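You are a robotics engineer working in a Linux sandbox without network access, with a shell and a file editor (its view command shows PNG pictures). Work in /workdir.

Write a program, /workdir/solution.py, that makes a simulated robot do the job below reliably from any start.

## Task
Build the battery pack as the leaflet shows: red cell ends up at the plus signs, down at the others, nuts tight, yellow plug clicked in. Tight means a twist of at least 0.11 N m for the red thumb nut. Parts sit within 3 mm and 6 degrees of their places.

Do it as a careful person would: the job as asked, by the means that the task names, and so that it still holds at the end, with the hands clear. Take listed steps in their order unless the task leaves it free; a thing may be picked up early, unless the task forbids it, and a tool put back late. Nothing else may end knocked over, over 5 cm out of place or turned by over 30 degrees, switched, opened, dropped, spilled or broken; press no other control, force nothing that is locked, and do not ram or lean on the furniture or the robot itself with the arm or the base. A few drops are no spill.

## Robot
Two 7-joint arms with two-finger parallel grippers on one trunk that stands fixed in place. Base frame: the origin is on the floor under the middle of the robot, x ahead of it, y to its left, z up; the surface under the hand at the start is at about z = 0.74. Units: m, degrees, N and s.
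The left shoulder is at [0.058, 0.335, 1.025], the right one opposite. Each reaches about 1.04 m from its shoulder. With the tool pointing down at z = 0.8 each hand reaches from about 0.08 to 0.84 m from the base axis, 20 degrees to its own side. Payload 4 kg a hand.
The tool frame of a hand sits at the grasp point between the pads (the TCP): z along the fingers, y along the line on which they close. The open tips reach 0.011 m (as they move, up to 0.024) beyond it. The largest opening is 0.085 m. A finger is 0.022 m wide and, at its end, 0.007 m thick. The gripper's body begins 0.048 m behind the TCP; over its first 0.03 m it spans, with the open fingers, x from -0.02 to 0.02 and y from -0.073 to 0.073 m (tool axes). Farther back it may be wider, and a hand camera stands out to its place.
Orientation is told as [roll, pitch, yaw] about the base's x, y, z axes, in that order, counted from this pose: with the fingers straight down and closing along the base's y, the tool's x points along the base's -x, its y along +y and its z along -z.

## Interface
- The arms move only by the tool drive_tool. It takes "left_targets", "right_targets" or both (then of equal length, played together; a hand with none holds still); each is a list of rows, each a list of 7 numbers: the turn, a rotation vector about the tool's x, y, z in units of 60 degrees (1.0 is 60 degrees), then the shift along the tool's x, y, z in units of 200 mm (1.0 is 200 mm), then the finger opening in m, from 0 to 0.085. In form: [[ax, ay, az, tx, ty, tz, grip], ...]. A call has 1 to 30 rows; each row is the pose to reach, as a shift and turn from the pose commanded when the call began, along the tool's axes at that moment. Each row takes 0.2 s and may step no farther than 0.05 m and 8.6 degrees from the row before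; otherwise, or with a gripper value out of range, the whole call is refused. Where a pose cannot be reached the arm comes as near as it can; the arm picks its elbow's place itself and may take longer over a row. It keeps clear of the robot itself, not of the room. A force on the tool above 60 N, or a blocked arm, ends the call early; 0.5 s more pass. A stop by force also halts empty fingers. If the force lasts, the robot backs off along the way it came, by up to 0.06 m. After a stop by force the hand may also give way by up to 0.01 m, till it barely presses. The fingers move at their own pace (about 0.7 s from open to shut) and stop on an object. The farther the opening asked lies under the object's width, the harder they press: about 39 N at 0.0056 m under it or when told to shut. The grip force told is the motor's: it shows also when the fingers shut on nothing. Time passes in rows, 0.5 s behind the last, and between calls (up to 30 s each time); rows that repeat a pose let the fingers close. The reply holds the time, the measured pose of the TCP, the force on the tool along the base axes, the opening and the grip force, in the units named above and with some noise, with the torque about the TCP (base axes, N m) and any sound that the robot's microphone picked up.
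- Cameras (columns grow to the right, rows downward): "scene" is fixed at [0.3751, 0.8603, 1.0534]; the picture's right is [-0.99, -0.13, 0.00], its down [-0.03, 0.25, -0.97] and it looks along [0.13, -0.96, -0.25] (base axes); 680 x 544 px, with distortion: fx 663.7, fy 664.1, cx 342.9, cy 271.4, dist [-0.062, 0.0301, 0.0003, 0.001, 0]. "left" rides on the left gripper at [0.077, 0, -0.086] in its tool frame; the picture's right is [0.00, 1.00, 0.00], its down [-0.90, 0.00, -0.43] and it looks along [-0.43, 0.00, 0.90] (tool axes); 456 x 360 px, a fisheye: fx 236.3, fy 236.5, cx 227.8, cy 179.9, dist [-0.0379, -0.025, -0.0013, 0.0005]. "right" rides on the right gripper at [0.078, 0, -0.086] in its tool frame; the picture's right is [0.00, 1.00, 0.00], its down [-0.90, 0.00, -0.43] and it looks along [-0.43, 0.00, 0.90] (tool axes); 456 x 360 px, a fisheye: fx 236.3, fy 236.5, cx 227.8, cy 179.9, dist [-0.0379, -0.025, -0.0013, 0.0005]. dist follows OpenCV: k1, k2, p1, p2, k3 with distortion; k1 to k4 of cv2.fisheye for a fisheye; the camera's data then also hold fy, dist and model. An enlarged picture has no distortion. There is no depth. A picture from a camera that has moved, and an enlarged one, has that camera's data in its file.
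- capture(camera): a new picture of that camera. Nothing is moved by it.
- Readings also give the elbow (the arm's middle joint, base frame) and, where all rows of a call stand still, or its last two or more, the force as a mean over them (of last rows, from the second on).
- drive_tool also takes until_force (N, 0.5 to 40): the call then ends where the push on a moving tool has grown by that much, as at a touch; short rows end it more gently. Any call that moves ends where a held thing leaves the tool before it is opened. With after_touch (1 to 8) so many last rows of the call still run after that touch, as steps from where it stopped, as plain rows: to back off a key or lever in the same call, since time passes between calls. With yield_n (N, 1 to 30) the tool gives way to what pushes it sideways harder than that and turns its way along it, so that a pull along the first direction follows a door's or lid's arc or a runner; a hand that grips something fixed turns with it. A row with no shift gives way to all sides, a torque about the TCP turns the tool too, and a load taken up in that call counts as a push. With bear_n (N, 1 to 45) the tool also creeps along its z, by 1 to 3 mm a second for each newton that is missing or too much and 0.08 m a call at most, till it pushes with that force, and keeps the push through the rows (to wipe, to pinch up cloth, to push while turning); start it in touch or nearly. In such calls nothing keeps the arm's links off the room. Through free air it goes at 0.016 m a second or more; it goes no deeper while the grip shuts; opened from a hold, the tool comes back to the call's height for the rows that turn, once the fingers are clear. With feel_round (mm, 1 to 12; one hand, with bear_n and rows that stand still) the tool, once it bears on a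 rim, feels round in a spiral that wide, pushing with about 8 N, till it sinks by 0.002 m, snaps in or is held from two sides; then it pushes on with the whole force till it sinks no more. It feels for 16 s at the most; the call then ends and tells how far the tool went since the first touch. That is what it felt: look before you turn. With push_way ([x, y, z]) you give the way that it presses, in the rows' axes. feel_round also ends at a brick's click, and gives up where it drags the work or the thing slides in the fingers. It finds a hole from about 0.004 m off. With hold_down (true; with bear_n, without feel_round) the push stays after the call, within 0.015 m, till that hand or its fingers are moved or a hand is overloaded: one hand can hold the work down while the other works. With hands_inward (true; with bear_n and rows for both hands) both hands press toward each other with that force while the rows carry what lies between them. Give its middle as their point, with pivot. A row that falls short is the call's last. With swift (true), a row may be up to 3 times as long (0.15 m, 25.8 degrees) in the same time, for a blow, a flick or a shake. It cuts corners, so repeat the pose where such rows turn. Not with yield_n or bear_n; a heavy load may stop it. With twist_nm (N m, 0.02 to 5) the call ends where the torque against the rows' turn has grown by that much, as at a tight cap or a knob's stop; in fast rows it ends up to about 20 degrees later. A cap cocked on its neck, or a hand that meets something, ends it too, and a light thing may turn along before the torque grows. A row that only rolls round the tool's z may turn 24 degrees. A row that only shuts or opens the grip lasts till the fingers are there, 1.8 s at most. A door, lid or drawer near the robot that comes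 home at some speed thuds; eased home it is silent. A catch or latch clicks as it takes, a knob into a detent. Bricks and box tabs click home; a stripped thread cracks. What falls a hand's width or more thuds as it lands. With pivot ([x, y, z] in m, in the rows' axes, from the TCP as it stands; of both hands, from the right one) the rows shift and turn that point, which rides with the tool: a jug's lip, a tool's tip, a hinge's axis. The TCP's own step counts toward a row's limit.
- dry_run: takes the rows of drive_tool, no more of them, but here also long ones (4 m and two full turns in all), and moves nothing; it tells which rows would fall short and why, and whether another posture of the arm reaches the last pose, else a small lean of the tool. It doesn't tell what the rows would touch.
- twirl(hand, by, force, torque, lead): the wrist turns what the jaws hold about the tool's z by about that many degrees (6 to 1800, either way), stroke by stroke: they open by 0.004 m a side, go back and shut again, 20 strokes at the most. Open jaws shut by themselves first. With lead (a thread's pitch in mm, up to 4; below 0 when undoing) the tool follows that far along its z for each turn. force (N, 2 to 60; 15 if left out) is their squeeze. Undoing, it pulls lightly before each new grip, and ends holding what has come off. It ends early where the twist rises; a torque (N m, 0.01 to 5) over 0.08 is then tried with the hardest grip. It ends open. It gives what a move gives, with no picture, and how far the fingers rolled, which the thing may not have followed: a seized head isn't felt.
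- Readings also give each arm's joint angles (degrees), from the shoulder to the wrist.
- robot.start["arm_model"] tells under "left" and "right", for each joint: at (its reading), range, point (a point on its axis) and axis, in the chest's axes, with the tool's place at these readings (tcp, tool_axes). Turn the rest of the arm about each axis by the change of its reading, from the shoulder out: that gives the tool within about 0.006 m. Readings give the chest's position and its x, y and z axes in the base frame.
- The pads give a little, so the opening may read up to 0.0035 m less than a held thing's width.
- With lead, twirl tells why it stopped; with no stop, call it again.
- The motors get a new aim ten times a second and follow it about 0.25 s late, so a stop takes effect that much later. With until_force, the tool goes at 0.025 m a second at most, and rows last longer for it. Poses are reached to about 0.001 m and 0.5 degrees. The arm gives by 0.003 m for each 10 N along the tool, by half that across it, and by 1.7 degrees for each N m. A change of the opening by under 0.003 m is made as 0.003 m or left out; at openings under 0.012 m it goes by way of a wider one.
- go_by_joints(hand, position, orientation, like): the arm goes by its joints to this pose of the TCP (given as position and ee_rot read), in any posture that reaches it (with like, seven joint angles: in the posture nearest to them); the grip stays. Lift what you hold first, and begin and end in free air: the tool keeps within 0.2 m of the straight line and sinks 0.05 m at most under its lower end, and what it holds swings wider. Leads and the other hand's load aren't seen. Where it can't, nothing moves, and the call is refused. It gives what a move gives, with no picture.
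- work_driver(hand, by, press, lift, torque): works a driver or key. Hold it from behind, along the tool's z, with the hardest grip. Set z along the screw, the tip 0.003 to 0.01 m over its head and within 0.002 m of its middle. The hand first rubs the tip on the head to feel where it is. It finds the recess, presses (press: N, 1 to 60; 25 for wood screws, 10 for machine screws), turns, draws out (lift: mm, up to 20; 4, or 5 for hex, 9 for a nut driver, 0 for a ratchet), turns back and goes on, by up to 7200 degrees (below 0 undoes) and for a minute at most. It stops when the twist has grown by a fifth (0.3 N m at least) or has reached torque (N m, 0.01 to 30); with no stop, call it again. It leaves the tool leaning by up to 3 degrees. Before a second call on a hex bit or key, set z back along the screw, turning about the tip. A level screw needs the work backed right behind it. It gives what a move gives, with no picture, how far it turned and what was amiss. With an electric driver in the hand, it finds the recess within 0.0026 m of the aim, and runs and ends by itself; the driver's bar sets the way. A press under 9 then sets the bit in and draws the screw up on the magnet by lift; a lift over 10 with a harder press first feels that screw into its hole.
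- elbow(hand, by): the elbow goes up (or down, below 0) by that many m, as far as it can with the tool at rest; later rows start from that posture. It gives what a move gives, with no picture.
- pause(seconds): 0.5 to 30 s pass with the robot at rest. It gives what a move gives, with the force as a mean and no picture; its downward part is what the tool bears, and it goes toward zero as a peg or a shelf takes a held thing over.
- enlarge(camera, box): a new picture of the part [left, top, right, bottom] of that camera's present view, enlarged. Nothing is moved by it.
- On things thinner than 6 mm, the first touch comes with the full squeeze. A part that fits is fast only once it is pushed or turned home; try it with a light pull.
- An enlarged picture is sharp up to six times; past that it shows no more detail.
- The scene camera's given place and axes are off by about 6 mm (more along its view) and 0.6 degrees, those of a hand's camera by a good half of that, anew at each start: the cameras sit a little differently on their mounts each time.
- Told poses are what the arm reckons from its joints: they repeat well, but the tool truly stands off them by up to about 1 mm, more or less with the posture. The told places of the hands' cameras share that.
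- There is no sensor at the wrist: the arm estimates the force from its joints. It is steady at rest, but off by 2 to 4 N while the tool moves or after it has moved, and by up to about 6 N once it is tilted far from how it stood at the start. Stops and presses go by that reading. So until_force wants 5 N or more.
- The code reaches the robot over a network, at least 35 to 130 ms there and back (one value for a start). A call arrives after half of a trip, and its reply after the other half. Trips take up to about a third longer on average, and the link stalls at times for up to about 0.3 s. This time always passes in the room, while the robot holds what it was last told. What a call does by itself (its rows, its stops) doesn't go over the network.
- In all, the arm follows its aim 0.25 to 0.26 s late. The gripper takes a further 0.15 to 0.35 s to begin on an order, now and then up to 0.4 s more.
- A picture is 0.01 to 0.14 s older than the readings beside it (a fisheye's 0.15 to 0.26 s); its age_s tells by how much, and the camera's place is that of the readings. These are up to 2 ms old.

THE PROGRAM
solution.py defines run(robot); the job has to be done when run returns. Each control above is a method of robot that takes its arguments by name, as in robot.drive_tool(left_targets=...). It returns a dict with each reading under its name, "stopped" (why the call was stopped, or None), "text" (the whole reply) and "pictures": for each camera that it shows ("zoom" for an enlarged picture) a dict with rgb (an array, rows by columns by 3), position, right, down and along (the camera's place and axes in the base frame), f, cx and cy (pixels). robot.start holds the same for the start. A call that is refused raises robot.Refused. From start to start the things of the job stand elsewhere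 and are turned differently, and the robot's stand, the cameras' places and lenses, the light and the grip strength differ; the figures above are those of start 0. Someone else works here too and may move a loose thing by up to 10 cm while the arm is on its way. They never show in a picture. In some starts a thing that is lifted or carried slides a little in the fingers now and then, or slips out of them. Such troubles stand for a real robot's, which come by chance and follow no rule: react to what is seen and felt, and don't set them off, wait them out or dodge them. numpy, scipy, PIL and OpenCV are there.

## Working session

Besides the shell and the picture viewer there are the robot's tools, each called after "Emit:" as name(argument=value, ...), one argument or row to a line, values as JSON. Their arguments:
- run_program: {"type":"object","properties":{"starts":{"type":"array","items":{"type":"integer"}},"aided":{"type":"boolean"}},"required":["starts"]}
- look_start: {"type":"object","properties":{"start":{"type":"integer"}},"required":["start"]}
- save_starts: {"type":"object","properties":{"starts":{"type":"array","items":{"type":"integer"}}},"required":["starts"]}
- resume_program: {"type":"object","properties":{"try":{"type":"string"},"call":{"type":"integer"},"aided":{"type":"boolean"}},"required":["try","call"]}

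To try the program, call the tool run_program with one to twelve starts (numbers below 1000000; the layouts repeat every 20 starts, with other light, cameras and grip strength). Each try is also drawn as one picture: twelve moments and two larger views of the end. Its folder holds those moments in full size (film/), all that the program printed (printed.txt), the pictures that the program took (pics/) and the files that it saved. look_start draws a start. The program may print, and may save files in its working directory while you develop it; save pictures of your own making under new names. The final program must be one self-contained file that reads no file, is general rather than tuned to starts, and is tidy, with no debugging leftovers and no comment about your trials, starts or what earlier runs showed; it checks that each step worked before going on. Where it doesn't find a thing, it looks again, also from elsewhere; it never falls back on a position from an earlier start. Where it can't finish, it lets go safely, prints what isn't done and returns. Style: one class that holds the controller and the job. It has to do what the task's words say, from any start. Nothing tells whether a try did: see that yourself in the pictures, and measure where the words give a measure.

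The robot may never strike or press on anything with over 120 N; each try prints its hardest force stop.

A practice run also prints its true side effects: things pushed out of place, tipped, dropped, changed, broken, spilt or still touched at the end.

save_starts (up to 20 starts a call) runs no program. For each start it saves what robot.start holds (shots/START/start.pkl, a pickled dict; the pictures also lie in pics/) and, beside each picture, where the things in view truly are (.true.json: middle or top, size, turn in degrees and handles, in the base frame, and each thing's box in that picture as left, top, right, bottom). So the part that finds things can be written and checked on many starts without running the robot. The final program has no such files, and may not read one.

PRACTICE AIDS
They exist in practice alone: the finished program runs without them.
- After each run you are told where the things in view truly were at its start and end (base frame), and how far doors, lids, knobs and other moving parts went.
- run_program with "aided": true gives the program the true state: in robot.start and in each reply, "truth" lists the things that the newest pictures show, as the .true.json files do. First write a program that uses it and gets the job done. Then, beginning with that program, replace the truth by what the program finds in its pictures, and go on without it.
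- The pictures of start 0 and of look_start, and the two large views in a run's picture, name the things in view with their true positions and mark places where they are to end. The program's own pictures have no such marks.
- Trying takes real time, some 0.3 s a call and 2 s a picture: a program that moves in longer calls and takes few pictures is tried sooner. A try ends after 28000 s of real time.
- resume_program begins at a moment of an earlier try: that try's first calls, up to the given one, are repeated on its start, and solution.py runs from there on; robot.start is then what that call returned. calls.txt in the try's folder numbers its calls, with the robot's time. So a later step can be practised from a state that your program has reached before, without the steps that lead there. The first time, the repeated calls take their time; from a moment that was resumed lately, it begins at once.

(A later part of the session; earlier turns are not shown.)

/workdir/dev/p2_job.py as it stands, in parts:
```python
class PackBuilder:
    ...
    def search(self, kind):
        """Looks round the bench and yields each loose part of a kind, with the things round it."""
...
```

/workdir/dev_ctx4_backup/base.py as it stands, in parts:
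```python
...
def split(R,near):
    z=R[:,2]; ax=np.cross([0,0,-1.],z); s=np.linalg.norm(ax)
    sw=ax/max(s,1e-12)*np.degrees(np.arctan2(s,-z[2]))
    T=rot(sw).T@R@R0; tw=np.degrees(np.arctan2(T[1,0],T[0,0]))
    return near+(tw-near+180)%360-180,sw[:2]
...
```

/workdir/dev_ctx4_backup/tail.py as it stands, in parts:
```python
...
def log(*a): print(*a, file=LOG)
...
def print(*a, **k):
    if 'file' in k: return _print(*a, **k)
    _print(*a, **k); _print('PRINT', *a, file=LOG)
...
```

Emit:
run_program(
  starts=[201,202,203,204,205,207,208,209,211,214,216,217],
  aided=true,
)

```text
start 201: the program ran to its end; ended at 1339 s after 663 calls; force stops 0; side effects: none; picture: runs/012_start201/film.png
truly, at the start (base frame, m): green cell middle [0.368, 0.306, 0.759], turned -100.0 degrees; green cell middle [0.36, 0.264, 0.759], turned -100.0 degrees; green cell middle [0.353, 0.223, 0.759], turned -100.0 degrees; green cell middle [0.346, 0.181, 0.759], turned -100.0 degrees; green cell middle [0.339, 0.14, 0.759], turned -100.0 degrees; green cell middle [0.331, 0.099, 0.759], turned -100.0 degrees; grey cell frame middle [0.312, -0.19, 0.747], turned -106.0 degrees; copper link middle [0.536, -0.166, 0.748], turned 136.0 degrees; copper link middle [0.579, -0.387, 0.748], turned -96.0 degrees; copper link middle [0.497, -0.413, 0.748], turned 79.0 degrees; blue pack cover middle [0.47, -0.273, 0.747], turned 166.0 degrees; red thumb nut middle [0.506, 0.365, 0.746], turned -36.0 degrees; red thumb nut middle [0.476, 0.285, 0.746], turned -147.0 degrees; yellow arming plug middle [0.463, 0.166, 0.746], turned -8.0 degrees; plug rest middle [0.497, 0.209, 0.746], turned -95.0 degrees; cell holder middle [0.47, -0.012, 0.784],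 turned -95.0 degrees
truly, at the end (base frame, m): green cell middle [0.474, 0.039, 0.771], turned -5.0 degrees; green cell middle [0.476, 0.065, 0.771], turned 176.0 degrees; green cell middle [0.472, 0.013, 0.771], turned 176.0 degrees; grey cell frame middle [0.471, 0.0, 0.791], turned -94.0 degrees; copper link middle [0.471, 0.0, 0.8], turned 86.0 degrees; copper link middle [0.475, 0.053, 0.8], turned -95.0 degrees; copper link middle [0.414, -0.046, 0.749], turned -93.0 degrees; blue pack cover middle [0.369, 0.008, 0.747], turned -99.0 degrees; red thumb nut middle [0.42, 0.299, 0.748], turned -55.0 degrees; red thumb nut middle [0.478, 0.092, 0.818], turned -93.0 degrees; yellow arming plug middle [0.462, -0.116, 0.77], turned -94.0 degrees; cell board middle [0.349, 0.202, 0.745], turned -100.0 degrees; plug rest middle [0.497, 0.209, 0.746], turned -95.0 degrees; red coil spring middle [0.362, -0.744, 0.769], turned -95.0 degrees; damper middle [0.268, -0.749, 0.8], turned -95.0 degrees; damper middle [0.205, -0.744, 0.8], turned -95.0 degrees
Trouble: the cell slipped out of the left hand.
Trouble: the link slipped out of the right hand.
Trouble: the link slipped out of the right hand.
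Trouble: the link slipped out of the right hand.
Trouble: no link was found that can be picked up.
Trouble: no link was found that can be picked up.
Trouble: no link was found that can be picked up.
Trouble: the cover slipped out of the right hand.
Trouble: the cover is no longer where it was.
Trouble: the cover is no longer where it was.
Trouble: the nut slipped out of the left hand.
Trouble: no nut was found that can be picked up.
Trouble: no nut was found that can be picked up.
The pack is built.

start 202: the program ran to its end; ended at 1597 s after 672 calls; force stops 0; side effects: pk cell1 on the floor; pk lid on the floor; picture: runs/012_start202/film.png
truly, at the start (base frame, m): green cell middle [0.419, 0.324, 0.759], turned -94.0 degrees; green cell middle [0.416, 0.282, 0.759], turned -94.0 degrees; green cell middle [0.413, 0.24, 0.759], turned -94.0 degrees; green cell middle [0.41, 0.198, 0.759], turned -94.0 degrees; green cell middle [0.407, 0.156, 0.759], turned -94.0 degrees; green cell middle [0.404, 0.114, 0.759], turned -94.0 degrees; grey cell frame middle [0.438, -0.092, 0.747], turned -88.0 degrees; copper link middle [0.609, -0.164, 0.748], turned 112.0 degrees; copper link middle [0.385, -0.05, 0.748], turned 85.0 degrees; copper link middle [0.621, -0.36, 0.748], turned 132.0 degrees; blue pack cover middle [0.506, -0.331, 0.747], turned -100.0 degrees; red thumb nut middle [0.501, 0.281, 0.746], turned 167.0 degrees; red thumb nut middle [0.657, 0.215, 0.746], turned -58.0 degrees; yellow arming plug middle [0.505, 0.189, 0.746], turned 79.0 degrees; cell holder middle [0.549, -0.04, 0.784], turned -91.0 degrees; leaflet middle [0.761, -0.069, 0.873], turned -96.0 degrees
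truly, at the end (base frame, m): green cell middle [0.549, -0.041, 0.771], turned 0.0 degrees; green cell middle [0.55, 0.011, 0.771], turned -1.0 degrees; green cell middle [0.548, -0.067, 0.771], turned -59.0 degrees; green cell middle [0.55, -0.015, 0.771], turned 179.0 degrees; green cell middle [0.551, 0.037, 0.771], turned 179.0 degrees; grey cell frame middle [0.549, -0.028, 0.791], turned -92.0 degrees; copper link middle [0.551, 0.023, 0.8], turned 88.0 degrees; copper link middle [0.55, -0.029, 0.8], turned 87.0 degrees; copper link middle [0.517, -0.097, 0.754], turned 84.0 degrees; red thumb nut middle [0.547, -0.12, 0.818], turned -127.0 degrees; red thumb nut middle [0.551, 0.064, 0.818], turned -56.0 degrees; yellow arming plug middle [0.479, -0.179, 0.746], turned -154.0 degrees; folded yellow club t-shirt middle [0.426, 0.64, 0.771], turned -90.0 degrees; folded yellow club t-shirt middle [0.429, 0.644, 0.75], turned -93.0 degrees; cell board middle [0.412, 0.219, 0.745], turned -94.0 degrees; plug rest middle [0.564, 0.182, 0.746], turned -91.0 degrees
Trouble: the cell slipped out of the left hand.
Trouble: the cell slipped out of the right hand.
Trouble: the cell slipped out of the left hand.
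Trouble: the left hand met something on its way to the cell.
Trouble: the left hand met something on its way to the cell.
Trouble: the link slipped out of the right hand.
Trouble: no link was found that can be picked up.
Trouble: no link was found that can be picked up.
Trouble: no link was found that can be picked up.
Trouble: the cover slipped out of the right hand.
Trouble: no cover was found that can be picked up.
Trouble: no cover was found that can be picked up.
Trouble: the nut slipped out of the left hand.
Trouble: the plug slipped out of the right hand.
Trouble: the right hand missed the plug.
Trouble: the right hand missed the plug.
The pack is built.

start 203: the program ran to its end; ended at 1279 s after 640 calls; force stops 0; side effects: none; picture: runs/012_start203/film.png
truly, at the start (base frame, m): green cell middle [0.414, 0.267, 0.759], turned -88.0 degrees; green cell middle [0.415, 0.225, 0.759], turned -88.0 degrees; green cell middle [0.416, 0.183, 0.759], turned -88.0 degrees; green cell middle [0.417, 0.141, 0.759], turned -88.0 degrees; green cell middle [0.419, 0.099, 0.759], turned -88.0 degrees; green cell middle [0.42, 0.057, 0.759], turned -88.0 degrees; grey cell frame middle [0.314, -0.425, 0.747], turned -94.0 degrees; copper link middle [0.479, -0.299, 0.748], turned 16.0 degrees; copper link middle [0.392, -0.23, 0.748], turned -27.0 degrees; copper link middle [0.522, -0.419, 0.748], turned -140.0 degrees; blue pack cover middle [0.42, -0.475, 0.747], turned 98.0 degrees; red thumb nut middle [0.586, 0.236, 0.746], turned -117.0 degrees; red thumb nut middle [0.497, 0.2, 0.746], turned 170.0 degrees; yellow arming plug middle [0.62, 0.18, 0.746], turned 163.0 degrees; cell board middle [0.417, 0.162, 0.745], turned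 -88.0 degrees; plug rest middle [0.528, 0.115, 0.746], turned -94.0 degrees
truly, at the end (base frame, m): 
Trouble: the cell slipped out of the left hand.
Trouble: the cell slipped out of the left hand.
Trouble: the cell slipped out of the right hand.
Trouble: the right arm was stopped: stopped in row 2 (right hand): the held thing left the tool; the commanded pose is now the measured one.
Trouble: the frame slipped out of the right hand.
Trouble: the link slipped out of the right hand.
Trouble: the link slipped out of the right hand.
Trouble: the link slipped out of the right hand.
Trouble: the right hand missed the link.
Trouble: the right hand missed the link.
Trouble: the nut slipped out of the left hand.
Trouble: the nut slipped out of the left hand.
Trouble: the left arm was stopped: stopped in row 2 (left hand): the held thing left the tool; the commanded pose is now the measured one.
Trouble: the left arm was stopped: stopped in row 3 (left hand): the held thing left the tool; the commanded pose is now the measured one.
Trouble: the left hand met something on its way to the plug.
Trouble: the left hand missed the plug.
Trouble: the left hand met something on its way to the plug.
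The pack is built.

start 204: the program ran to its end; ended at 1911 s after 813 calls; force stops 0; side effects: none; picture: runs/012_start204/film.png
truly, at the start (base frame, m): green cell middle [0.364, 0.281, 0.759], turned -97.0 degrees; green cell middle [0.359, 0.239, 0.759], turned -97.0 degrees; green cell middle [0.354, 0.198, 0.759], turned -97.0 degrees; green cell middle [0.349, 0.156, 0.759], turned -97.0 degrees; green cell middle [0.344, 0.114, 0.759], turned -97.0 degrees; green cell middle [0.339, 0.072, 0.759], turned -97.0 degrees; grey cell frame middle [0.306, -0.235, 0.747], turned -86.0 degrees; copper link middle [0.555, 0.13, 0.748], turned 165.0 degrees; copper link middle [0.335, -0.069, 0.748], turned -124.0 degrees; copper link middle [0.489, -0.258, 0.748], turned -21.0 degrees; blue pack cover middle [0.395, -0.313, 0.747], turned -86.0 degrees; red thumb nut middle [0.525, 0.44, 0.746], turned -20.0 degrees; red thumb nut middle [0.487, 0.283, 0.746], turned -123.0 degrees; yellow arming plug middle [0.44, 0.243, 0.746], turned 72.0 degrees; plug rest middle [0.484, 0.187, 0.746], turned -96.0 degrees; cell board middle [0.351, 0.177, 0.745], turned -97.0 degrees
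truly, at the end (base frame, m): green cell middle [0.446, -0.086, 0.771], turned -44.0 degrees; green cell middle [0.465, 0.03, 0.773], turned -154.0 degrees; green cell middle [0.304, -0.232, 0.727], turned -97.0 degrees; green cell middle [0.297, -0.013, 0.751], turned 178.0 degrees; green cell middle [0.451, -0.034, 0.771], turned -158.0 degrees; green cell middle [0.448, -0.06, 0.771], turned 168.0 degrees; grey cell frame middle [0.452, -0.021, 0.791], turned -96.0 degrees; copper link middle [0.555, 0.13, 0.748], turned 165.0 degrees; copper link middle [0.411, -0.084, 0.754], turned 65.0 degrees; blue pack cover middle [0.452, -0.021, 0.805], turned -96.0 degrees; red thumb nut middle [0.443, -0.112, 0.818], turned 108.0 degrees; red thumb nut middle [0.462, 0.071, 0.818], turned -65.0 degrees; yellow arming plug middle [0.44, -0.136, 0.77], turned 85.0 degrees; folded yellow club t-shirt middle [0.385, 0.655, 0.771], turned -95.0 degrees; cell board middle [0.353, 0.178, 0.745], turned -97.0 degrees; plug rest middle [0.484, 0.187, 0.746], turned -96.0 degrees
Trouble: the cell slipped out of the right hand.
Trouble: the cell slipped out of the left hand.
Trouble: the cell can't be made out in the left hand.
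Trouble: the cell slipped out of the left hand.
Trouble: the cell slipped out of the left hand.
Trouble: the cell slipped out of the right hand.
Trouble: the cell slipped out of the right hand.
Trouble: the cell slipped out of the right hand.
Trouble: something is in the way of the cell.
Trouble: something is in the way of the cell.
Trouble: the cell slipped out of the left hand.
Trouble: the link slipped out of the right hand.
Trouble: the link slipped out of the right hand.
Trouble: the right hand met something on its way to the link.
Trouble: the link is no longer where it was.
Trouble: the right hand met something on its way to the link.
Trouble: the right hand met something on its way to the link.
Trouble: the right hand met something on its way to the link.
Trouble: the nut slipped out of the left hand.
Trouble: the nut isn't seen in its seat.
Trouble: the nut isn't seen in its seat.
Trouble: the nut slipped out of the left hand.
Trouble: the nut isn't seen in its seat.
Trouble: the nut isn't seen in its seat.
Trouble: the plug slipped out of the right hand.
The pack is built.

start 205: the program ran to its end; ended at 36 s after 24 calls; force stops 0; side effects: none; picture: runs/012_start205/film.png
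truly, at the start (base frame, m): green cell middle [0.44, 0.346, 0.759], turned -89.0 degrees; green cell middle [0.44, 0.304, 0.759], turned -89.0 degrees; green cell middle [0.441, 0.262, 0.759], turned -89.0 degrees; green cell middle [0.442, 0.22, 0.759], turned -89.0 degrees; green cell middle [0.443, 0.178, 0.759], turned -89.0 degrees; green cell middle [0.444, 0.136, 0.759], turned -89.0 degrees; grey cell frame middle [0.455, -0.281, 0.747], turned -77.0 degrees; copper link middle [0.458, -0.021, 0.748], turned -110.0 degrees; copper link middle [0.518, -0.435, 0.748], turned 37.0 degrees; copper link middle [0.679, -0.359, 0.748], turned 13.0 degrees; blue pack cover middle [0.563, -0.28, 0.747], turned -76.0 degrees; red thumb nut middle [0.661, 0.273, 0.746], turned 114.0 degrees; red thumb nut middle [0.513, 0.223, 0.746], turned 130.0 degrees; yellow arming plug middle [0.74, 0.19, 0.746], turned -38.0 degrees; cell board middle [0.442, 0.241, 0.745], turned -89.0 degrees; plug rest middle [0.581, 0.223, 0.746], turned -88.0 degrees
truly, at the end (base frame, m): green cell middle [0.44, 0.346, 0.759], turned -89.0 degrees; green cell middle [0.44, 0.304, 0.759], turned -89.0 degrees; green cell middle [0.441, 0.262, 0.759], turned -89.0 degrees; green cell middle [0.442, 0.22, 0.759], turned -89.0 degrees; green cell middle [0.443, 0.178, 0.759], turned -89.0 degrees; green cell middle [0.444, 0.136, 0.759], turned -89.0 degrees; grey cell frame middle [0.455, -0.281, 0.747], turned -77.0 degrees; copper link middle [0.458, -0.021, 0.748], turned -110.0 degrees; copper link middle [0.518, -0.435, 0.748], turned 37.0 degrees; copper link middle [0.679, -0.359, 0.748], turned 13.0 degrees; blue pack cover middle [0.563, -0.28, 0.747], turned -76.0 degrees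; red thumb nut middle [0.661, 0.273, 0.746], turned 114.0 degrees; red thumb nut middle [0.513, 0.223, 0.746], turned 130.0 degrees; yellow arming plug middle [0.74, 0.19, 0.746], turned -38.0 degrees; cell board middle [0.442, 0.241, 0.745], turned -89.0 degrees; folded yellow club t-shirt middle [0.415, 0.672, 0.771], turned -87.0 degrees
Trouble: the signs or the leaflet weren't made out.
Trouble: the signs or the leaflet weren't made out.
Nothing is fitted: the holder couldn't be measured.

start 207: the program ran to its end; ended at 1228 s after 626 calls; force stops 0; side effects: pk cell5 on the floor; picture: runs/012_start207/film.png
truly, at the start (base frame, m): green cell middle [0.45, 0.366, 0.759], turned -98.0 degrees; green cell middle [0.445, 0.324, 0.759], turned -98.0 degrees; green cell middle [0.439, 0.283, 0.759], turned -98.0 degrees; green cell middle [0.433, 0.241, 0.759], turned -98.0 degrees; green cell middle [0.427, 0.2, 0.759], turned -98.0 degrees; green cell middle [0.422, 0.158, 0.759], turned -98.0 degrees; grey cell frame middle [0.464, -0.315, 0.747], turned 97.0 degrees; copper link middle [0.463, -0.093, 0.748], turned -112.0 degrees; copper link middle [0.654, 0.067, 0.748], turned -37.0 degrees; copper link middle [0.545, -0.286, 0.748], turned -4.0 degrees; blue pack cover middle [0.652, -0.27, 0.747], turned -110.0 degrees; red thumb nut middle [0.622, 0.397, 0.746], turned 54.0 degrees; red thumb nut middle [0.59, 0.308, 0.746], turned 143.0 degrees; yellow arming plug middle [0.611, 0.157, 0.746], turned -41.0 degrees; cell board middle [0.436, 0.262, 0.745], turned -98.0 degrees; plug rest middle [0.565, 0.201, 0.746], turned -84.0 degrees
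truly, at the end (base frame, m): green cell middle [0.579, -0.022, 0.771], turned 11.0 degrees; green cell middle [0.573, 0.029, 0.771], turned 7.0 degrees; green cell middle [0.582, -0.048, 0.771], turned -174.0 degrees; green cell middle [0.576, 0.004, 0.771], turned -173.0 degrees; green cell middle [0.571, 0.055, 0.771], turned -174.0 degrees; green cell middle [0.272, 0.112, 0.011], turned 142.0 degrees; grey cell frame middle [0.577, -0.009, 0.791], turned 96.0 degrees; copper link middle [0.654, 0.067, 0.748], turned -37.0 degrees; blue pack cover middle [0.578, -0.008, 0.805], turned -84.0 degrees; red thumb nut middle [0.524, 0.024, 0.746], turned -112.0 degrees; red thumb nut middle [0.568, 0.083, 0.818], turned 160.0 degrees; yellow arming plug middle [0.512, 0.082, 0.746], turned 75.0 degrees; folded yellow club t-shirt middle [0.368, 0.637, 0.771], turned -82.0 degrees; cell board middle [0.436, 0.262, 0.745], turned -98.0 degrees; folded yellow club t-shirt middle [0.37, 0.642, 0.75], turned -85.0 degrees; plug rest middle [0.565, 0.201, 0.746], turned -84.0 degrees
Trouble: the cell slipped out of the left hand.
Trouble: the cell slipped out of the left hand.
Trouble: no cell was found that can be picked up.
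Trouble: no cell was found that can be picked up.
Trouble: no cell was found that can be picked up.
Trouble: the frame slipped out of the right hand.
Trouble: the frame slipped out of the right hand.
Trouble: the link slipped out of the right hand.
Trouble: the right hand missed the link.
Trouble: the link slipped out of the right hand.
Trouble: the link slipped out of the right hand.
Trouble: the cover slipped out of the right hand.
Trouble: the nut isn't seen in its seat.
Trouble: the nut slipped out of the left hand.
Trouble: the nut is no longer where it was.
Trouble: the nut is no longer where it was.
Trouble: the plug slipped out of the left hand.
Trouble: the left hand met something on its way to the plug.
Trouble: the left hand met something on its way to the plug.
The pack is built.

start 208: the program ran to its end; ended at 1502 s after 648 calls; force stops 0; side effects: none; picture: runs/012_start208/film.png
truly, at the start (base frame, m): green cell middle [0.448, 0.28, 0.759], turned -101.0 degrees; green cell middle [0.44, 0.239, 0.759], turned -101.0 degrees; green cell middle [0.432, 0.198, 0.759], turned -101.0 degrees; green cell middle [0.423, 0.156, 0.759], turned -101.0 degrees; green cell middle [0.415, 0.115, 0.759], turned -101.0 degrees; green cell middle [0.407, 0.074, 0.759], turned -101.0 degrees; grey cell frame middle [0.424, -0.113, 0.747], turned -105.0 degrees; copper link middle [0.429, -0.272, 0.748], turned 4.0 degrees; copper link middle [0.606, -0.396, 0.748], turned 53.0 degrees; copper link middle [0.628, -0.083, 0.748], turned 22.0 degrees; blue pack cover middle [0.423, -0.433, 0.747], turned -130.0 degrees; red thumb nut middle [0.668, 0.279, 0.746], turned 16.0 degrees; red thumb nut middle [0.535, 0.2, 0.746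], turned -68.0 degrees; yellow arming plug middle [0.515, 0.14, 0.746], turned 114.0 degrees; cell board middle [0.427, 0.177, 0.745], turned -101.0 degrees; plug rest middle [0.568, 0.134, 0.746], turned -94.0 degrees
truly, at the end (base frame, m): green cell middle [0.543, -0.087, 0.771], turned -5.0 degrees; green cell middle [0.54, -0.139, 0.771], turned -56.0 degrees; green cell middle [0.547, -0.035, 0.771], turned 121.0 degrees; green cell middle [0.541, -0.113, 0.771], turned 174.0 degrees; green cell middle [0.545, -0.062, 0.771], turned 174.0 degrees; green cell middle [0.548, -0.01, 0.771], turned 174.0 degrees; grey cell frame middle [0.544, -0.075, 0.791], turned -94.0 degrees; blue pack cover middle [0.544, -0.075, 0.805], turned -94.0 degrees; red thumb nut middle [0.537, -0.166, 0.818], turned 25.0 degrees; red thumb nut middle [0.551, 0.017, 0.818], turned -19.0 degrees; yellow arming plug middle [0.415, -0.182, 0.75], turned -94.0 degrees; folded yellow club t-shirt middle [0.451, 0.599, 0.771], turned -93.0 degrees; folded yellow club t-shirt middle [0.454, 0.602, 0.75], turned -95.0 degrees; cell board middle [0.427, 0.177, 0.745], turned -101.0 degrees; plug rest middle [0.568, 0.134, 0.746], turned -94.0 degrees
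Trouble: the cell slipped out of the left hand.
Trouble: the cell slipped out of the right hand.
Trouble: the link slipped out of the right hand.
Trouble: the link slipped out of the right hand.
Trouble: the cover slipped out of the right hand.
Trouble: the plug slipped out of the right hand.
Trouble: no plug was found that can be picked up.
Trouble: the plug is no longer where it was.
The pack is built.

start 209: the program ran to its end; ended at 1748 s after 686 calls; force stops 0; side effects: pk cell0 on the floor; picture: runs/012_start209/film.png
truly, at the start (base frame, m): green cell middle [0.616, 0.32, 0.759], turned -94.0 degrees; green cell middle [0.614, 0.278, 0.759], turned -94.0 degrees; green cell middle [0.611, 0.236, 0.759], turned -94.0 degrees; green cell middle [0.608, 0.194, 0.759], turned -94.0 degrees; green cell middle [0.606, 0.152, 0.759], turned -94.0 degrees; green cell middle [0.603, 0.111, 0.759], turned -94.0 degrees; grey cell frame middle [0.529, -0.321, 0.747], turned -97.0 degrees; copper link middle [0.754, -0.235, 0.748], turned -133.0 degrees; copper link middle [0.548, -0.179, 0.748], turned 67.0 degrees; copper link middle [0.739, -0.325, 0.748], turned -139.0 degrees; blue pack cover middle [0.662, -0.302, 0.747], turned -102.0 degrees; red thumb nut middle [0.824, 0.341, 0.746], turned 122.0 degrees; red thumb nut middle [0.71, 0.244, 0.746], turned 119.0 degrees; yellow arming plug middle [0.803, 0.136, 0.746], turned -37.0 degrees; cell board middle [0.61, 0.215, 0.745], turned -94.0 degrees; cell holder middle [0.713, -0.046, 0.784], turned -97.0 degrees
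truly, at the end (base frame, m): green cell middle [0.273, 0.202, 0.021], turned -121.0 degrees; green cell middle [0.604, -0.141, 0.751], turned 83.0 degrees; green cell middle [0.595, -0.02, 0.751], turned -8.0 degrees; green cell middle [0.586, -0.103, 0.751], turned -86.0 degrees; green cell middle [0.606, 0.042, 0.751], turned -59.0 degrees; green cell middle [0.707, -0.099, 0.771], turned -15.0 degrees; grey cell frame middle [0.714, -0.034, 0.791], turned -97.0 degrees; copper link middle [0.722, 0.018, 0.8], turned -97.0 degrees; copper link middle [0.716, -0.034, 0.8], turned 83.0 degrees; copper link middle [0.627, -0.107, 0.748], turned -95.0 degrees; blue pack cover middle [0.644, -0.03, 0.758], turned -87.0 degrees; red thumb nut middle [0.703, -0.125, 0.818], turned 37.0 degrees; red thumb nut middle [0.726, 0.057, 0.818], turned 136.0 degrees; yellow arming plug middle [0.7, -0.149, 0.77], turned -97.0 degrees; damper middle [0.416, -0.766, 0.8], turned -97.0 degrees; cell board middle [0.61, 0.216, 0.745], turned -94.0 degrees
Trouble: row 1 steps farther than a row can; nothing moved.
Trouble: row 1 steps farther than a row can; nothing moved.
Trouble: row 1 steps farther than a row can; nothing moved.
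Trouble: row 1 steps farther than a row can; nothing moved.
Trouble: row 1 steps farther than a row can; nothing moved.
Trouble: row 1 steps farther than a row can; nothing moved.
Trouble: row 1 steps farther than a row can; nothing moved.
Trouble: row 1 steps farther than a row can; nothing moved.
Trouble: the cell slipped out of the left hand.
Trouble: row 1 steps farther than a row can; nothing moved.
Trouble: row 1 steps farther than a row can; nothing moved.
Trouble: the left arm was stopped: stopped in row 7 (left hand): the arm was blocked (hand on the other arm); the commanded pose is now the measured one.
Trouble: the left arm was stopped: stopped in row 7 (left hand): the arm was blocked (hand on the other arm); the commanded pose is now the measured one.
Trouble: the cell slipped out of the right hand.
Trouble: the left hand met something on its way to the cell.
Trouble: the cell slipped out of the right hand.
Trouble: row 1 steps farther than a row can; nothing moved.
Trouble: there is no room to put the cell down.
Trouble: row 1 steps farther than a row can; nothing moved.
Trouble: the link slipped out of the right hand.
Trouble: the link slipped out of the right hand.
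Trouble: the right hand met something on its way to the link.
Trouble: the right hand met something on its way to the link.
Trouble: the cover slipped out of the right hand.
Trouble: the right hand missed the cover.
Trouble: no cover was found that can be picked up.
Trouble: the nut slipped out of the left hand.
Trouble: the left hand missed the nut.
Trouble: the left hand missed the nut.
The pack is built.

start 211: the program ran to its end; ended at 1364 s after 749 calls; force stops 0; side effects: none; picture: runs/012_start211/film.png
truly, at the start (base frame, m): green cell middle [0.344, 0.314, 0.759], turned -81.0 degrees; green cell middle [0.351, 0.272, 0.759], turned -81.0 degrees; green cell middle [0.357, 0.231, 0.759], turned -81.0 degrees; green cell middle [0.364, 0.189, 0.759], turned -81.0 degrees; green cell middle [0.37, 0.148, 0.759], turned -81.0 degrees; green cell middle [0.377, 0.106, 0.759], turned -81.0 degrees; grey cell frame middle [0.389, -0.195, 0.747], turned -85.0 degrees; copper link middle [0.576, -0.006, 0.748], turned -47.0 degrees; copper link middle [0.551, -0.165, 0.748], turned 61.0 degrees; copper link middle [0.652, -0.343, 0.748], turned 147.0 degrees; blue pack cover middle [0.488, -0.298, 0.747], turned -77.0 degrees; red thumb nut middle [0.568, 0.27, 0.746], turned -175.0 degrees; red thumb nut middle [0.436, 0.266, 0.746], turned -3.0 degrees; yellow arming plug middle [0.438, 0.218, 0.748], turned 173.0 degrees; plug rest middle [0.491, 0.275, 0.746], turned -86.0 degrees; cell board middle [0.36, 0.21, 0.745], turned -81.0 degrees
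truly, at the end (base frame, m): 
Trouble: the cell slipped out of the left hand.
Trouble: the cell slipped out of the right hand.
Trouble: something is in the way of the cell.
Trouble: something is in the way of the cell.
Trouble: no cell was found that can be picked up.
Trouble: no cell was found that can be picked up.
Trouble: no cell was found that can be picked up.
Trouble: no cell was found that can be picked up.
Trouble: no cell was found that can be picked up.
Trouble: no cell was found that can be picked up.
Trouble: no cell was found that can be picked up.
Trouble: no cell was found that can be picked up.
Trouble: no cell was found that can be picked up.
Trouble: the frame slipped out of the right hand.
Trouble: the right hand met something on its way to the frame.
Trouble: the right hand met something on its way to the frame.
Trouble: the link isn't seen in its seat.
Trouble: the link isn't seen in its seat.
Trouble: the link isn't seen in its seat.
Trouble: the link isn't seen in its seat.
Trouble: the right hand missed the link.
Trouble: the right hand missed the link.
Trouble: the right hand missed the link.
Trouble: the cover slipped out of the right hand.
Trouble: no cover was found that can be picked up.
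Trouble: no cover was found that can be picked up.
Trouble: the nut is no longer where it was.
Trouble: the nut slipped out of the left hand.
Trouble: the left hand met something on its way to the nut.
Trouble: the left hand met something on its way to the nut.
Trouble: the left hand met something on its way to the nut.
Trouble: the left hand met something on its way to the nut.
The pack is built.

start 214: the program ran to its end; ended at 1471 s after 686 calls; force stops 4, the hardest at 70 N; side effects: pk cell0 on the floor; pk frame was dropped, not set down; pk cell0 was dropped, not set down; pk cell1 was dropped, not set down; picture: runs/012_start214/film.png
truly, at the start (base frame, m): green cell middle [0.562, 0.259, 0.759], turned -92.0 degrees; green cell middle [0.561, 0.217, 0.759], turned -92.0 degrees; green cell middle [0.559, 0.175, 0.759], turned -92.0 degrees; green cell middle [0.557, 0.133, 0.759], turned -92.0 degrees; green cell middle [0.556, 0.091, 0.759], turned -92.0 degrees; green cell middle [0.554, 0.049, 0.759], turned -92.0 degrees; grey cell frame middle [0.458, -0.303, 0.747], turned -92.0 degrees; copper link middle [0.492, -0.064, 0.748], turned 24.0 degrees; copper link middle [0.726, -0.178, 0.748], turned 51.0 degrees; copper link middle [0.53, -0.249, 0.748], turned 61.0 degrees; blue pack cover middle [0.679, -0.337, 0.747], turned 69.0 degrees; red thumb nut middle [0.751, 0.271, 0.746], turned 71.0 degrees; red thumb nut middle [0.757, 0.176, 0.746], turned 61.0 degrees; yellow arming plug middle [0.741, 0.096, 0.746], turned -60.0 degrees; cell board middle [0.558, 0.154, 0.745], turned -92.0 degrees; plug rest middle [0.674, 0.128, 0.746], turned -96.0 degrees
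truly, at the end (base frame, m): green cell middle [0.638, -0.119, 0.771], turned -45.0 degrees; green cell middle [0.532, -0.213, 0.751], turned 84.0 degrees; green cell middle [0.635, -0.145, 0.771], turned -8.0 degrees; green cell middle [0.64, -0.093, 0.771], turned 34.0 degrees; green cell middle [0.516, -0.06, 0.751], turned 52.0 degrees; grey cell frame middle [0.642, -0.08, 0.791], turned -96.0 degrees; blue pack cover middle [0.642, -0.081, 0.805], turned 84.0 degrees; red thumb nut middle [0.564, 0.007, 0.746], turned -132.0 degrees; red thumb nut middle [0.652, 0.011, 0.818], turned 50.0 degrees; yellow arming plug middle [0.151, 0.092, 0.172], turned 145.0 degrees; cell board middle [0.557, 0.153, 0.745], turned -93.0 degrees; plug rest middle [0.674, 0.128, 0.746], turned -96.0 degrees; cell holder middle [0.641, -0.092, 0.784], turned -96.0 degrees
Trouble: the cell slipped out of the left hand.
Trouble: row 1 steps farther than a row can; nothing moved.
Trouble: the right hand doesn't reach its place.
Trouble: row 1 steps farther than a row can; nothing moved.
Trouble: the right hand doesn't reach its place.
Trouble: row 1 steps farther than a row can; nothing moved.
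Trouble: the cell slipped out of the left hand.
Trouble: the cell slipped out of the right hand.
Trouble: row 1 steps farther than a row can; nothing moved.
Trouble: the right hand doesn't reach its place.
Trouble: the frame slipped out of the right hand.
Trouble: the link slipped out of the right hand.
Trouble: the link slipped out of the right hand.
Trouble: the nut slipped out of the left hand.
Trouble: the nut slipped out of the left hand.
Trouble: the right hand met something on its way to the nut.
Trouble: the right hand met something on its way to the nut.
Trouble: the plug slipped out of the right hand.
Trouble: row 1 steps farther than a row can; nothing moved.
Trouble: the left arm was stopped: stopped in row 7 (left hand): the arm was blocked (hand on the other arm); the commanded pose is now the measured one.
Trouble: the left arm was stopped: stopped in row 8 (right hand): the force on the tool passed its limit at 68 N (the readings are from after the stop) (hand on the other arm); the commanded pose is now the measured one.
The pack is built.
Trouble: the left arm was stopped: stopped in row 6 (right hand): the force on the tool passed its limit at 69 N (the readings are from after the stop) (hand on the other arm); the commanded pose is now the measured one.
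Trouble: the left arm was stopped: stopped in row 6 (left hand): the force on the tool passed its limit at 70 N (the readings are from after the stop) (hand on the other arm); the commanded pose is now the measured one.
Trouble: the right arm was stopped: stopped in row 8 (left hand): the force on the tool passed its limit at 64 N (the readings are from after the stop) (hand on the other arm); the commanded pose is now the measured one.

start 216: the program ran to its end; ended at 1545 s after 834 calls; force stops 0; side effects: none; picture: runs/012_start216/film.png
truly, at the start (base frame, m): green cell middle [0.432, 0.25, 0.759], turned -97.0 degrees; green cell middle [0.427, 0.209, 0.759], turned -97.0 degrees; green cell middle [0.422, 0.167, 0.759], turned -97.0 degrees; green cell middle [0.417, 0.125, 0.759], turned -97.0 degrees; green cell middle [0.413, 0.083, 0.759], turned -97.0 degrees; green cell middle [0.408, 0.042, 0.759], turned -97.0 degrees; grey cell frame middle [0.398, -0.275, 0.747], turned -79.0 degrees; copper link middle [0.451, -0.135, 0.748], turned -34.0 degrees; copper link middle [0.628, -0.039, 0.748], turned 142.0 degrees; copper link middle [0.522, -0.275, 0.748], turned 102.0 degrees; blue pack cover middle [0.661, -0.389, 0.747], turned -139.0 degrees; red thumb nut middle [0.659, 0.375, 0.746], turned 143.0 degrees; red thumb nut middle [0.638, 0.175, 0.746], turned 85.0 degrees; yellow arming plug middle [0.648, 0.094, 0.746], turned -131.0 degrees; cell holder middle [0.537, -0.073, 0.784], turned -92.0 degrees; cell board middle [0.42, 0.146, 0.745], turned -97.0 degrees
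truly, at the end (base frame, m): green cell middle [0.539, -0.022, 0.771], turned -3.0 degrees; green cell middle [0.536, -0.099, 0.771], turned 178.0 degrees; green cell middle [0.538, -0.048, 0.771], turned 179.0 degrees; green cell middle [0.481, -0.13, 0.751], turned 10.0 degrees; green cell middle [0.541, 0.005, 0.771], turned 177.0 degrees; green cell middle [0.537, -0.073, 0.771], turned 19.0 degrees; grey cell frame middle [0.54, -0.094, 0.8], turned 86.0 degrees; copper link middle [0.536, -0.131, 0.77], turned -71.0 degrees; copper link middle [0.543, -0.07, 0.809], turned 86.0 degrees; copper link middle [0.468, -0.058, 0.748], turned 88.0 degrees; blue pack cover middle [0.459, -0.267, 0.747], turned 177.0 degrees; red thumb nut middle [0.659, 0.375, 0.746], turned 143.0 degrees; red thumb nut middle [0.474, 0.207, 0.746], turned 146.0 degrees; yellow arming plug middle [0.47, 0.002, 0.76], turned -93.0 degrees; folded yellow club t-shirt middle [0.426, 0.609, 0.771], turned -91.0 degrees; folded yellow club t-shirt middle [0.429, 0.613, 0.75], turned -94.0 degrees
Trouble: the cell slipped out of the left hand.
Trouble: the cell slipped out of the left hand.
Trouble: the cell slipped out of the right hand.
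Trouble: the cell slipped out of the left hand.
Trouble: the left hand met something on its way to the cell.
Trouble: the left hand met something on its way to the cell.
Trouble: the frame slipped out of the right hand.
Trouble: the frame isn't seen in its seat.
Trouble: the frame isn't seen in its seat.
Trouble: the link slipped out of the right hand.
Trouble: the right hand doesn't reach its place.
Trouble: the right hand doesn't reach its place.
Trouble: the link doesn't go into its seat.
Trouble: the link slipped out of the right hand.
Trouble: the link isn't seen in its seat.
Trouble: the link doesn't go into its seat.
Trouble: the cover doesn't go into its seat.
Trouble: the cover doesn't go into its seat.
Trouble: the cover doesn't go into its seat.
Trouble: the nut slipped out of the left hand.
Trouble: the left hand met something on its way to the nut.
Trouble: the left hand met something on its way to the nut.
Trouble: the left hand met something on its way to the nut.
Trouble: the left hand met something on its way to the nut.
Trouble: the left hand met something on its way to the nut.
Trouble: something is in the way of the plug.
Trouble: the holder couldn't be measured.
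Trouble: the holder couldn't be measured.
The pack is built.

start 217: the program ran to its end; ended at 1301 s after 650 calls; force stops 0; side effects: none; picture: runs/012_start217/film.png
truly, at the start (base frame, m): green cell middle [0.525, 0.289, 0.759], turned -96.0 degrees; green cell middle [0.52, 0.248, 0.759], turned -96.0 degrees; green cell middle [0.515, 0.206, 0.759], turned -96.0 degrees; green cell middle [0.51, 0.164, 0.759], turned -96.0 degrees; green cell middle [0.506, 0.122, 0.759], turned -96.0 degrees; green cell middle [0.501, 0.081, 0.759], turned -96.0 degrees; grey cell frame middle [0.524, -0.451, 0.747], turned 93.0 degrees; copper link middle [0.457, -0.121, 0.748], turned -180.0 degrees; copper link middle [0.425, -0.282, 0.748], turned 95.0 degrees; copper link middle [0.423, -0.177, 0.748], turned 85.0 degrees; blue pack cover middle [0.687, -0.422, 0.747], turned 179.0 degrees; red thumb nut middle [0.713, 0.343, 0.746], turned 104.0 degrees; red thumb nut middle [0.639, 0.254, 0.746], turned 116.0 degrees; yellow arming plug middle [0.594, 0.087, 0.746], turned 89.0 degrees; cell board middle [0.513, 0.185, 0.745], turned -96.0 degrees; cell holder middle [0.585, -0.096, 0.784], turned -92.0 degrees
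truly, at the end (base frame, m): green cell middle [0.588, -0.045, 0.771], turned 1.0 degrees; green cell middle [0.584, -0.123, 0.771], turned 178.0 degrees; green cell middle [0.586, -0.071, 0.771], turned 179.0 degrees; green cell middle [0.583, -0.148, 0.771], turned 147.0 degrees; green cell middle [0.589, -0.019, 0.771], turned 178.0 degrees; green cell middle [0.586, -0.097, 0.771], turned 95.0 degrees; grey cell frame middle [0.586, -0.084, 0.791], turned 88.0 degrees; blue pack cover middle [0.586, -0.084, 0.805], turned -92.0 degrees; red thumb nut middle [0.51, 0.232, 0.756], turned -164.0 degrees; red thumb nut middle [0.59, 0.008, 0.818], turned 62.0 degrees; yellow arming plug middle [0.515, -0.089, 0.746], turned 87.0 degrees; folded yellow club t-shirt middle [0.474, 0.586, 0.771], turned -91.0 degrees; folded yellow club t-shirt middle [0.477, 0.59, 0.75], turned -94.0 degrees; cell board middle [0.513, 0.185, 0.745], turned -96.0 degrees
Trouble: the cell slipped out of the left hand.
Trouble: the cell slipped out of the left hand.
Trouble: the cell slipped out of the left hand.
Trouble: the frame is no longer where it was.
Trouble: the link slipped out of the right hand.
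Trouble: the nut slipped out of the left hand.
Trouble: no nut was found that can be picked up.
Trouble: no nut was found that can be picked up.
Trouble: the plug slipped out of the right hand.
Trouble: row 1 steps farther than a row can; nothing moved.
Trouble: the right arm was stopped: stopped in row 1 (left hand): the arm was blocked (arm near the other arm); the commanded pose is now the measured one.
The pack is built.
```

```bash
cd /workdir; python3 - <<'EOF'
import glob,re
for k in ('cell','frame','link','cover','nut','plug'):
    print('==',k)
    for f in sorted(glob.glob('runs/012_*/log.txt')):
        L=open(f).read().split('\n')
        for i,l in enumerate(L):
            nat='held thing left' in l and any(('the %s slipped'%k) in m for m in L[i:i+3])
            if l.startswith('DROP '+k) or nat:
                tr=[]
                for m in L[i+1:i+40]:
                    if m.startswith('PICK') or m.startswith('=== '): break
                    if 'TRUE' in m: tr.append(re.sub(r'\s+',' ',m[m.index('['):]).replace('. ',' ').replace('.]',']'))
                if nat: src='NATURAL '+' '.join(l.split()[2:4])[:30]
                else:
                    p=re.search(r'\[(.*?) \|',l)[1].split(); v=re.search(r'v \[(.*?)\]',l)[1].split()
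                    src=l.split()[2][0]+' '+' '.join('%.0f'%float(x) for x in p)+' v '+' '.join('%.0f'%(100*float(x)) for x in v)
                print(f[14:17],src,'->',re.sub(r' yaw -?\d+| \[0\.\d+, 0\.\d+\]','',tr[-1]) if tr else '?')
EOF
```

```text
== cell
201 l -111 -87 136 v 1 -0 -0 -> [-27 -79 11] tilt 90
202 l -210 -71 133 v 3 0 0 -> [-180 -173 19] tilt 91
202 r 13 -85 90 v 0 0 0 -> [ 11 -47 16] tilt 105
202 l -0 -85 135 v -0 0 -6 -> [ 106 -104 11] tilt 90
203 l -173 -88 136 v 3 0 0 -> [-122 -87 19] tilt 85
203 l 0 -85 135 v 0 0 0 -> [ 90 -83 10] tilt 90
203 r 65 -0 47 v 0 0 0 -> [-65 -1 30] tilt 0
204 NATURAL call<line_up r -> [-85 -70 12] tilt 90
204 l -147 -78 135 v 2 0 0 -> [-80 -70 12] tilt 90
204 NATURAL call<pick<fetch<fetch_upright  -> [-208 -127 20] tilt 90
204 l -205 -70 132 v 2 0 0 -> [-230 -167 17] tilt 104
204 NATURAL call<line_up r -> [-53 5 34] tilt 91
204 r 39 -51 90 v -0 8 0 -> [-85 -65 12] tilt 90
204 r -39 -85 90 v 0 0 0 -> [-27 -53 12] tilt 90
204 l -19 -89 137 v -0 -0 -0 -> [ 20 -90 12] tilt 90
207 l -184 -104 132 v -0 17 -0 -> [-154 -291 -729] tilt 90 [-0.004, 0.027]
207 NATURAL call<travel<fetch_upright l -> ?
208 l -264 -130 132 v 0 0 14 -> [-163 -56 11] tilt 90
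208 r 13 -85 90 v 0 0 0 -> [104 -86 11] tilt 90
209 l -32 -103 144 v 1 -0 0 -> [ -0 -71 9] tilt 90
209 l -11 -90 146 v 2 -0 0 -> [ 64 -95 9] tilt 90
209 l -25 -69 260 v 4 -0 4 -> [ 28 -77 9] tilt 90
209 r -73 -86 198 v 2 -0 2 -> [-41 -96 9] tilt 90
209 r 120 -95 75 v 0 0 -14 -> [119 -97 9] tilt 90
209 l -0 -85 135 v 0 0 -6 -> [-177 -97 154] tilt 91
211 l -129 -73 134 v 1 0 -0 -> [ -74 -141 19] tilt 90
211 r 39 -0 90 v 0 0 0 -> [23 3 33] tilt 89
214 l -94 -95 138 v 1 -0 -0 -> [ 1 -132 11] tilt 90
214 l -196 -93 137 v 3 0 -0 -> [-107 -56 11] tilt 90
214 r -5 -85 133 v -5 0 -0 -> [ 1 -67 11] tilt 90
216 l -92 -83 136 v 1 -0 0 -> [-20 -92 11] tilt 90
216 l -42 -103 144 v 2 0 0 -> [ 24 -58 11] tilt 90
216 r 39 -0 46 v 0 0 0 -> [-12 1 31] tilt 0
216 l -4 -90 133 v -1 -0 -0 -> [ 77 -66 11] tilt 90
217 l -146 -76 134 v 2 -0 0 -> [-69 -86 11] tilt 90
217 l -207 -77 135 v 3 -0 -0 -> [ -75 -165 11] tilt 90
217 l -372 -76 103 v 0 -0 14 -> [-369 -55 19] tilt 90
== frame
203 r 344 -140 123 v -0 14 0 -> ?
207 r 109 -85 123 v -18 -0 -0 -> [111 -77 7] tilt 0
207 NATURAL call<pick<fetch r -> ?
211 r 107 -85 123 v -18 0 -0 -> [114 -71 10] tilt 10
214 r 242 -121 123 v -0 18 0 -> [ 246 -153 7] tilt 0
216 r 146 -85 123 v -18 0 -0 -> [ 127 -118 7] tilt 0
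== link
201 r 160 -85 118 v -0 -16 0 -> [160 -71 8] tilt 0
201 NATURAL call<travel<line_up r -> [-21 -86 8] tilt 0
201 r 0 -85 90 v 0 0 0 -> [ 47 -50 9] tilt 118
202 r 92 -85 118 v -9 -0 -0 -> [ 69 -31 15] tilt 118
203 r -52 -85 90 v 0 0 0 -> [-51 -86 7] tilt 0
203 r 108 -85 118 v -18 -0 -0 -> [109 -85 7] tilt 0
203 r 52 -17 90 v -0 9 0 -> [ 99 -58 6] tilt 180
204 r 232 -12 119 v -0 -18 0 -> [231 15 9] tilt 0
204 r 47 -85 119 v -8 0 -0 -> [ 67 -34 15] tilt 0
207 r -52 -0 62 v 0 0 0 -> [-52 0 60] tilt 0
207 r 189 -19 88 v -0 -0 16 -> [186 -16 8] tilt 0
207 NATURAL call<travel<line_up r -> [ 95 -85 8] tilt 0
208 r 315 83 118 v 0 0 15 -> [321 85 8] tilt 0
208 r 52 0 62 v 0 0 0 -> [52 0 60] tilt 0
209 r -52 -0 90 v 0 0 0 -> [-54 1 58] tilt 0
209 r 52 -17 90 v 0 8 0 -> [ 77 -61 6] tilt 0
214 r 179 -93 87 v 0 -0 16 -> ?
214 r 52 -85 90 v -0 0 -14 -> [ 49 -85 8] tilt 0
216 r -52 -85 90 v 0 0 0 -> [-50 -84 8] tilt 0
216 r -51 -85 118 v -0 -1 0 -> ?
217 r 98 -160 25 v -0 -0 4 -> ?
== cover
201 r 0 -51 96 v 0 8 1 -> [ -1 -102 7] tilt 180
202 r -0 -17 96 v 0 8 0 -> [ 21 -228 -733] tilt 0
207 r 38 -85 123 v -19 0 -0 -> [ 55 -83 7] tilt 0
208 r 366 -85 123 v -0 6 0 -> [368 -88 7] tilt 0
209 r 0 -85 96 v 0 0 0 -> [ 3 -66 16] tilt 38
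211 r -0 -51 96 v 0 8 0 -> [ -4 -36 18] tilt 145
== nut
201 l -61 -85 123 v 19 -0 -0 -> [-293 -73 8] tilt 90
202 l -17 -85 122 v 18 0 -0 -> [-29 -87 6] tilt 0
203 l -267 -85 122 v 13 -0 -0 -> ?
203 l -28 -85 122 v 15 0 0 -> ?
204 l -306 -27 122 v 0 -15 0 -> ?
204 l 12 -85 123 v 20 0 0 -> [-10 -85 7] tilt 0
207 l 92 -85 96 v 0 0 -13 -> [-38 -49 6] tilt 180
209 l -276 -37 24 v 0 0 0 -> ?
211 l -107 -85 122 v 8 -0 -0 -> [-117 -59 6] tilt 180
214 l -267 86 17 v 0 -0 4 -> ?
214 l -76 -85 123 v 10 -0 -0 -> [-79 -87 6] tilt 0
216 l -239 -50 122 v -0 -18 0 -> [-265 -75 6] tilt 180
217 NATURAL call<travel<put_down<relay<fet -> [-312 -88 16] tilt 90
== plug
202 r 116 -17 90 v -0 8 0 -> [152 -67 6] tilt 90
204 r 72 -80 124 v 2 -0 -0 -> [ 73 -163 7] tilt 90
207 l -155 -56 130 v -0 -19 -0 -> [-97 -55 6] tilt 90
208 r 116 -85 90 v 0 0 0 -> [ 116 -121 10] tilt 90
214 r 116 -85 90 v 0 0 0 -> [113 -55 6] tilt 90
217 r 57 -77 127 v 2 -0 -0 -> [ 77 -181 6] tilt 90
```

```bash
cd /workdir && grep -m1 -B9 "row 1 steps" runs/012_start209/log.txt | cut -c1-220; echo; grep -m1 -B6 -A3 "row 1 steps" runs/012_start217/log.txt | cut -c1-220; echo; for s in 202 208 209; do grep -A1 LADDER runs/012_start$s/log.txt | sed -E 's/.*j7 -?[0-9]+//' | grep -v '^--' | paste - - | cut -c1-200; done; cat runs/012_start205/log.txt | cut -c1-120 | head -8
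```

```text
60 t123 call<settle<close_on<pick<fetch<fe l 3 [588.  111.8 798.1] [0.1, 0.2, -3.7] F [-0.4, -1.3, 0.2] T [0.09, -0.1, -0.01] o32.4 j4 76 j7 126 
   settled 0.64 mm 0.23 deg
61 t125 call<close_on<pick<fetch<fetch_upr l 5 [587.7 111.2 778.7] [0.1, 0.2, -3.7] F [-1.0, -0.3, 0.6] T [-0.13, -0.09, 0.01] o32.4 j4 76 j7 125 
62 t126 call<set_fingers<take_hold<close_o l 1 [587.8 111.5 778.7] [0.1, 0.2, -3.7] F [-1.2, -0.2, 0.6] T [-0.12, -0.11, 0.01] o22.8 j4 76 j7 125 
63 t127 call<pick<fetch<fetch_upright l 3 [587.3 111.7 803.6] [0.1, 0.2, -3.7] F [0.0, 0.1, 0.9] T [-0.09, -0.04, -0.04] o22.8 j4 76 j7 126 
   TRUE green cell [-131. -128.   42.] yaw 3 tilt 90 [0.773, 0.795]
64 t134 call<travel<fetch_upright l 30 [639.   57.7 889.8] [-0.8, -18.9, 115.7] F [0.4, 0.6, -0.8] T [-0.25, -0.05, -0.03] o22.8 j4 2 j7 36 ['left hand out of reach, approached as far as the arm can: row 23 (row 23: join
   TRUE green cell [-101.  -98.  134.] yaw 122 tilt 71 [0.858, 0.894]
DROP cell left [-32.12 -103.36 143.56 | -17.0 -33.0 -52.9] v [ 0.01 -0.    0.  ]
PRINT Trouble: row 1 steps farther than a row can; nothing moved.

631 t1248 call<close_on<pick<fetch<fetch_upr l 5 [ 382.9 -162.5  766.4] [0.0, -0.1, 31.3] F [-0.5, -0.5, -1.4] T [0.06, -0.07, -0.11] o26.0 j4 73 j7 66 
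632 t1249 call<set_fingers<take_hold<close_o l 1 [ 382.8 -162.6  766.2] [0.0, -0.1, 31.3] F [-0.4, -1.0, -1.3] T [0.14, -0.07, -0.07] o16.1 j4 73 j7 66 
633 t1250 call<pick<fetch<fetch_upright l 3 [ 382.8 -162.9  791.3] [0.0, -0.1, 31.3] F [-2.0, 0.2, -1.8] T [-0.08, -0.21, -0.01] o16.1 j4 72 j7 67 
   TRUE yellow arming plug [  77. -181.   31.] yaw 36 tilt 90 [0.765, 0.777]
634 t1257 call<travel<fetch_upright l 30 [ 497.6 -124.5  889.6] [0.2, -16.6, 119.6] F [-1.3, -1.0, -1.8] T [0.13, -0.18, -0.1] o16.1 j4 2 j7 14 ['left hand out of reach, approached as far as the arm can: row 20 (row 20: 
   TRUE yellow arming plug [  22. -101.  136.] yaw 33 tilt 74 [0.865, 0.888]
PRINT Trouble: row 1 steps farther than a row can; nothing moved.
636 t1259 call<travel<fetch_upright l 30 [ 498.5 -118.   890.3] [-0.3, -16.9, 132.7] F [-0.6, -0.6, -2.6] T [0.14, -0.06, 0.01] o16.1 j4 4 j7 2 ['left hand out of reach, approached as far as the arm can: row 5 (row 5: jo
   TRUE yellow arming plug [  19. -105.  137.] yaw 45 tilt 73 [0.865, 0.889]
   fit measure_held plug [637] x1 q 0.84 [486.46 -103.52 874.69 | 20.2 -8.6 130.8] d [0.46 -0.86 -0.41 | 0.4 -0.5 -0.7]

LADDER 0.12	 ['fingers rolled: 1.0', 'strokes: 2', 'stopped: the twist at the wrist rose to the torque asked for']
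LADDER 0.18	 ['fingers rolled: 1.0', 'strokes: 2', 'stopped: the twist at the wrist rose to the torque asked for']
LADDER 0.25	 ['fingers rolled: 59.0', 'strokes: 2', 'stopped: the twist at the wrist rose to the torque asked for']
LADDER 0.32	 ['fingers rolled: 90.0', 'strokes: 2']
LADDER 0.12	 ['fingers rolled: 2.0', 'strokes: 2', 'stopped: the twist at the wrist rose to the torque asked for']
LADDER 0.18	 ['fingers rolled: 2.0', 'strokes: 2', 'stopped: the twist at the wrist rose to the torque asked for']
LADDER 0.25	 ['fingers rolled: 63.0', 'strokes: 3', 'stopped: the twist at the wrist rose to the torque asked for']
LADDER 0.32	 ['fingers rolled: 90.0', 'strokes: 2']
LADDER 0.12	 ['stops so far: 2', 'fingers rolled: 1.0', 'strokes: 2', 'stopped: the twist at the wrist rose to the torque asked for']
LADDER 0.18	 ['stops so far: 2', 'fingers rolled: 0.0', 'strokes: 2', 'stopped: the twist at the wrist rose to the torque asked for']
LADDER 0.25	 ['stops so far: 2', 'fingers rolled: 31.0', 'strokes: 2', 'stopped: the twist at the wrist rose to the torque asked for']
LADDER 0.32	 ['stops so far: 2', 'fingers rolled: 90.0', 'strokes: 2']
1 t5 call<travel<park<find_holder l 23 [ 379.5  430.2 1000.4] [0.1, 0.0, 119.8] F [1.3, -0.6, 1.3] T [-0.14, 0.05, 0.18]
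2 t8 call<travel<find_holder r 11 [ 459.7  -29.6 1029.8] [0.3, -15.1, -0.2] F [0.5, 1.5, 0.5] T [-0.24, 0.13, 0.02] o85.
4 t11 call<travel<study_front r 10 [521.9  15.1 979.7] [0.2, -27.1, 1.8] F [1.0, 2.5, 0.8] T [-0.39, 0.3, 0.07] o85.2 j4
7 t14 call<travel<study_front r 7 [ 511.5  -33.2 1010. ] [0.2, -27.1, 1.8] F [0.8, 1.9, 0.9] T [-0.27, 0.4, -0.06] o85.2
10 t17 call<travel<study_front r 10 [538.5  66.3 959.8] [-0.1, -26.9, 2.3] F [0.0, 1.6, 0.0] T [-0.33, -0.03, 0.08] o85.
PRINT Trouble: the signs or the leaflet weren't made out.
13 t21 call<travel<find_holder r 11 [ 459.9  -29.8 1030.3] [-0.3, -15.0, 0.3] F [0.9, 2.2, -0.6] T [-0.36, 0.2, 0.11] o8
15 t24 call<travel<study_front r 10 [524.9  14.2 980.2] [0.1, -26.8, 1.8] F [-0.2, 1.9, 1.1] T [-0.39, 0.2, 0.0] o85.2 j
```

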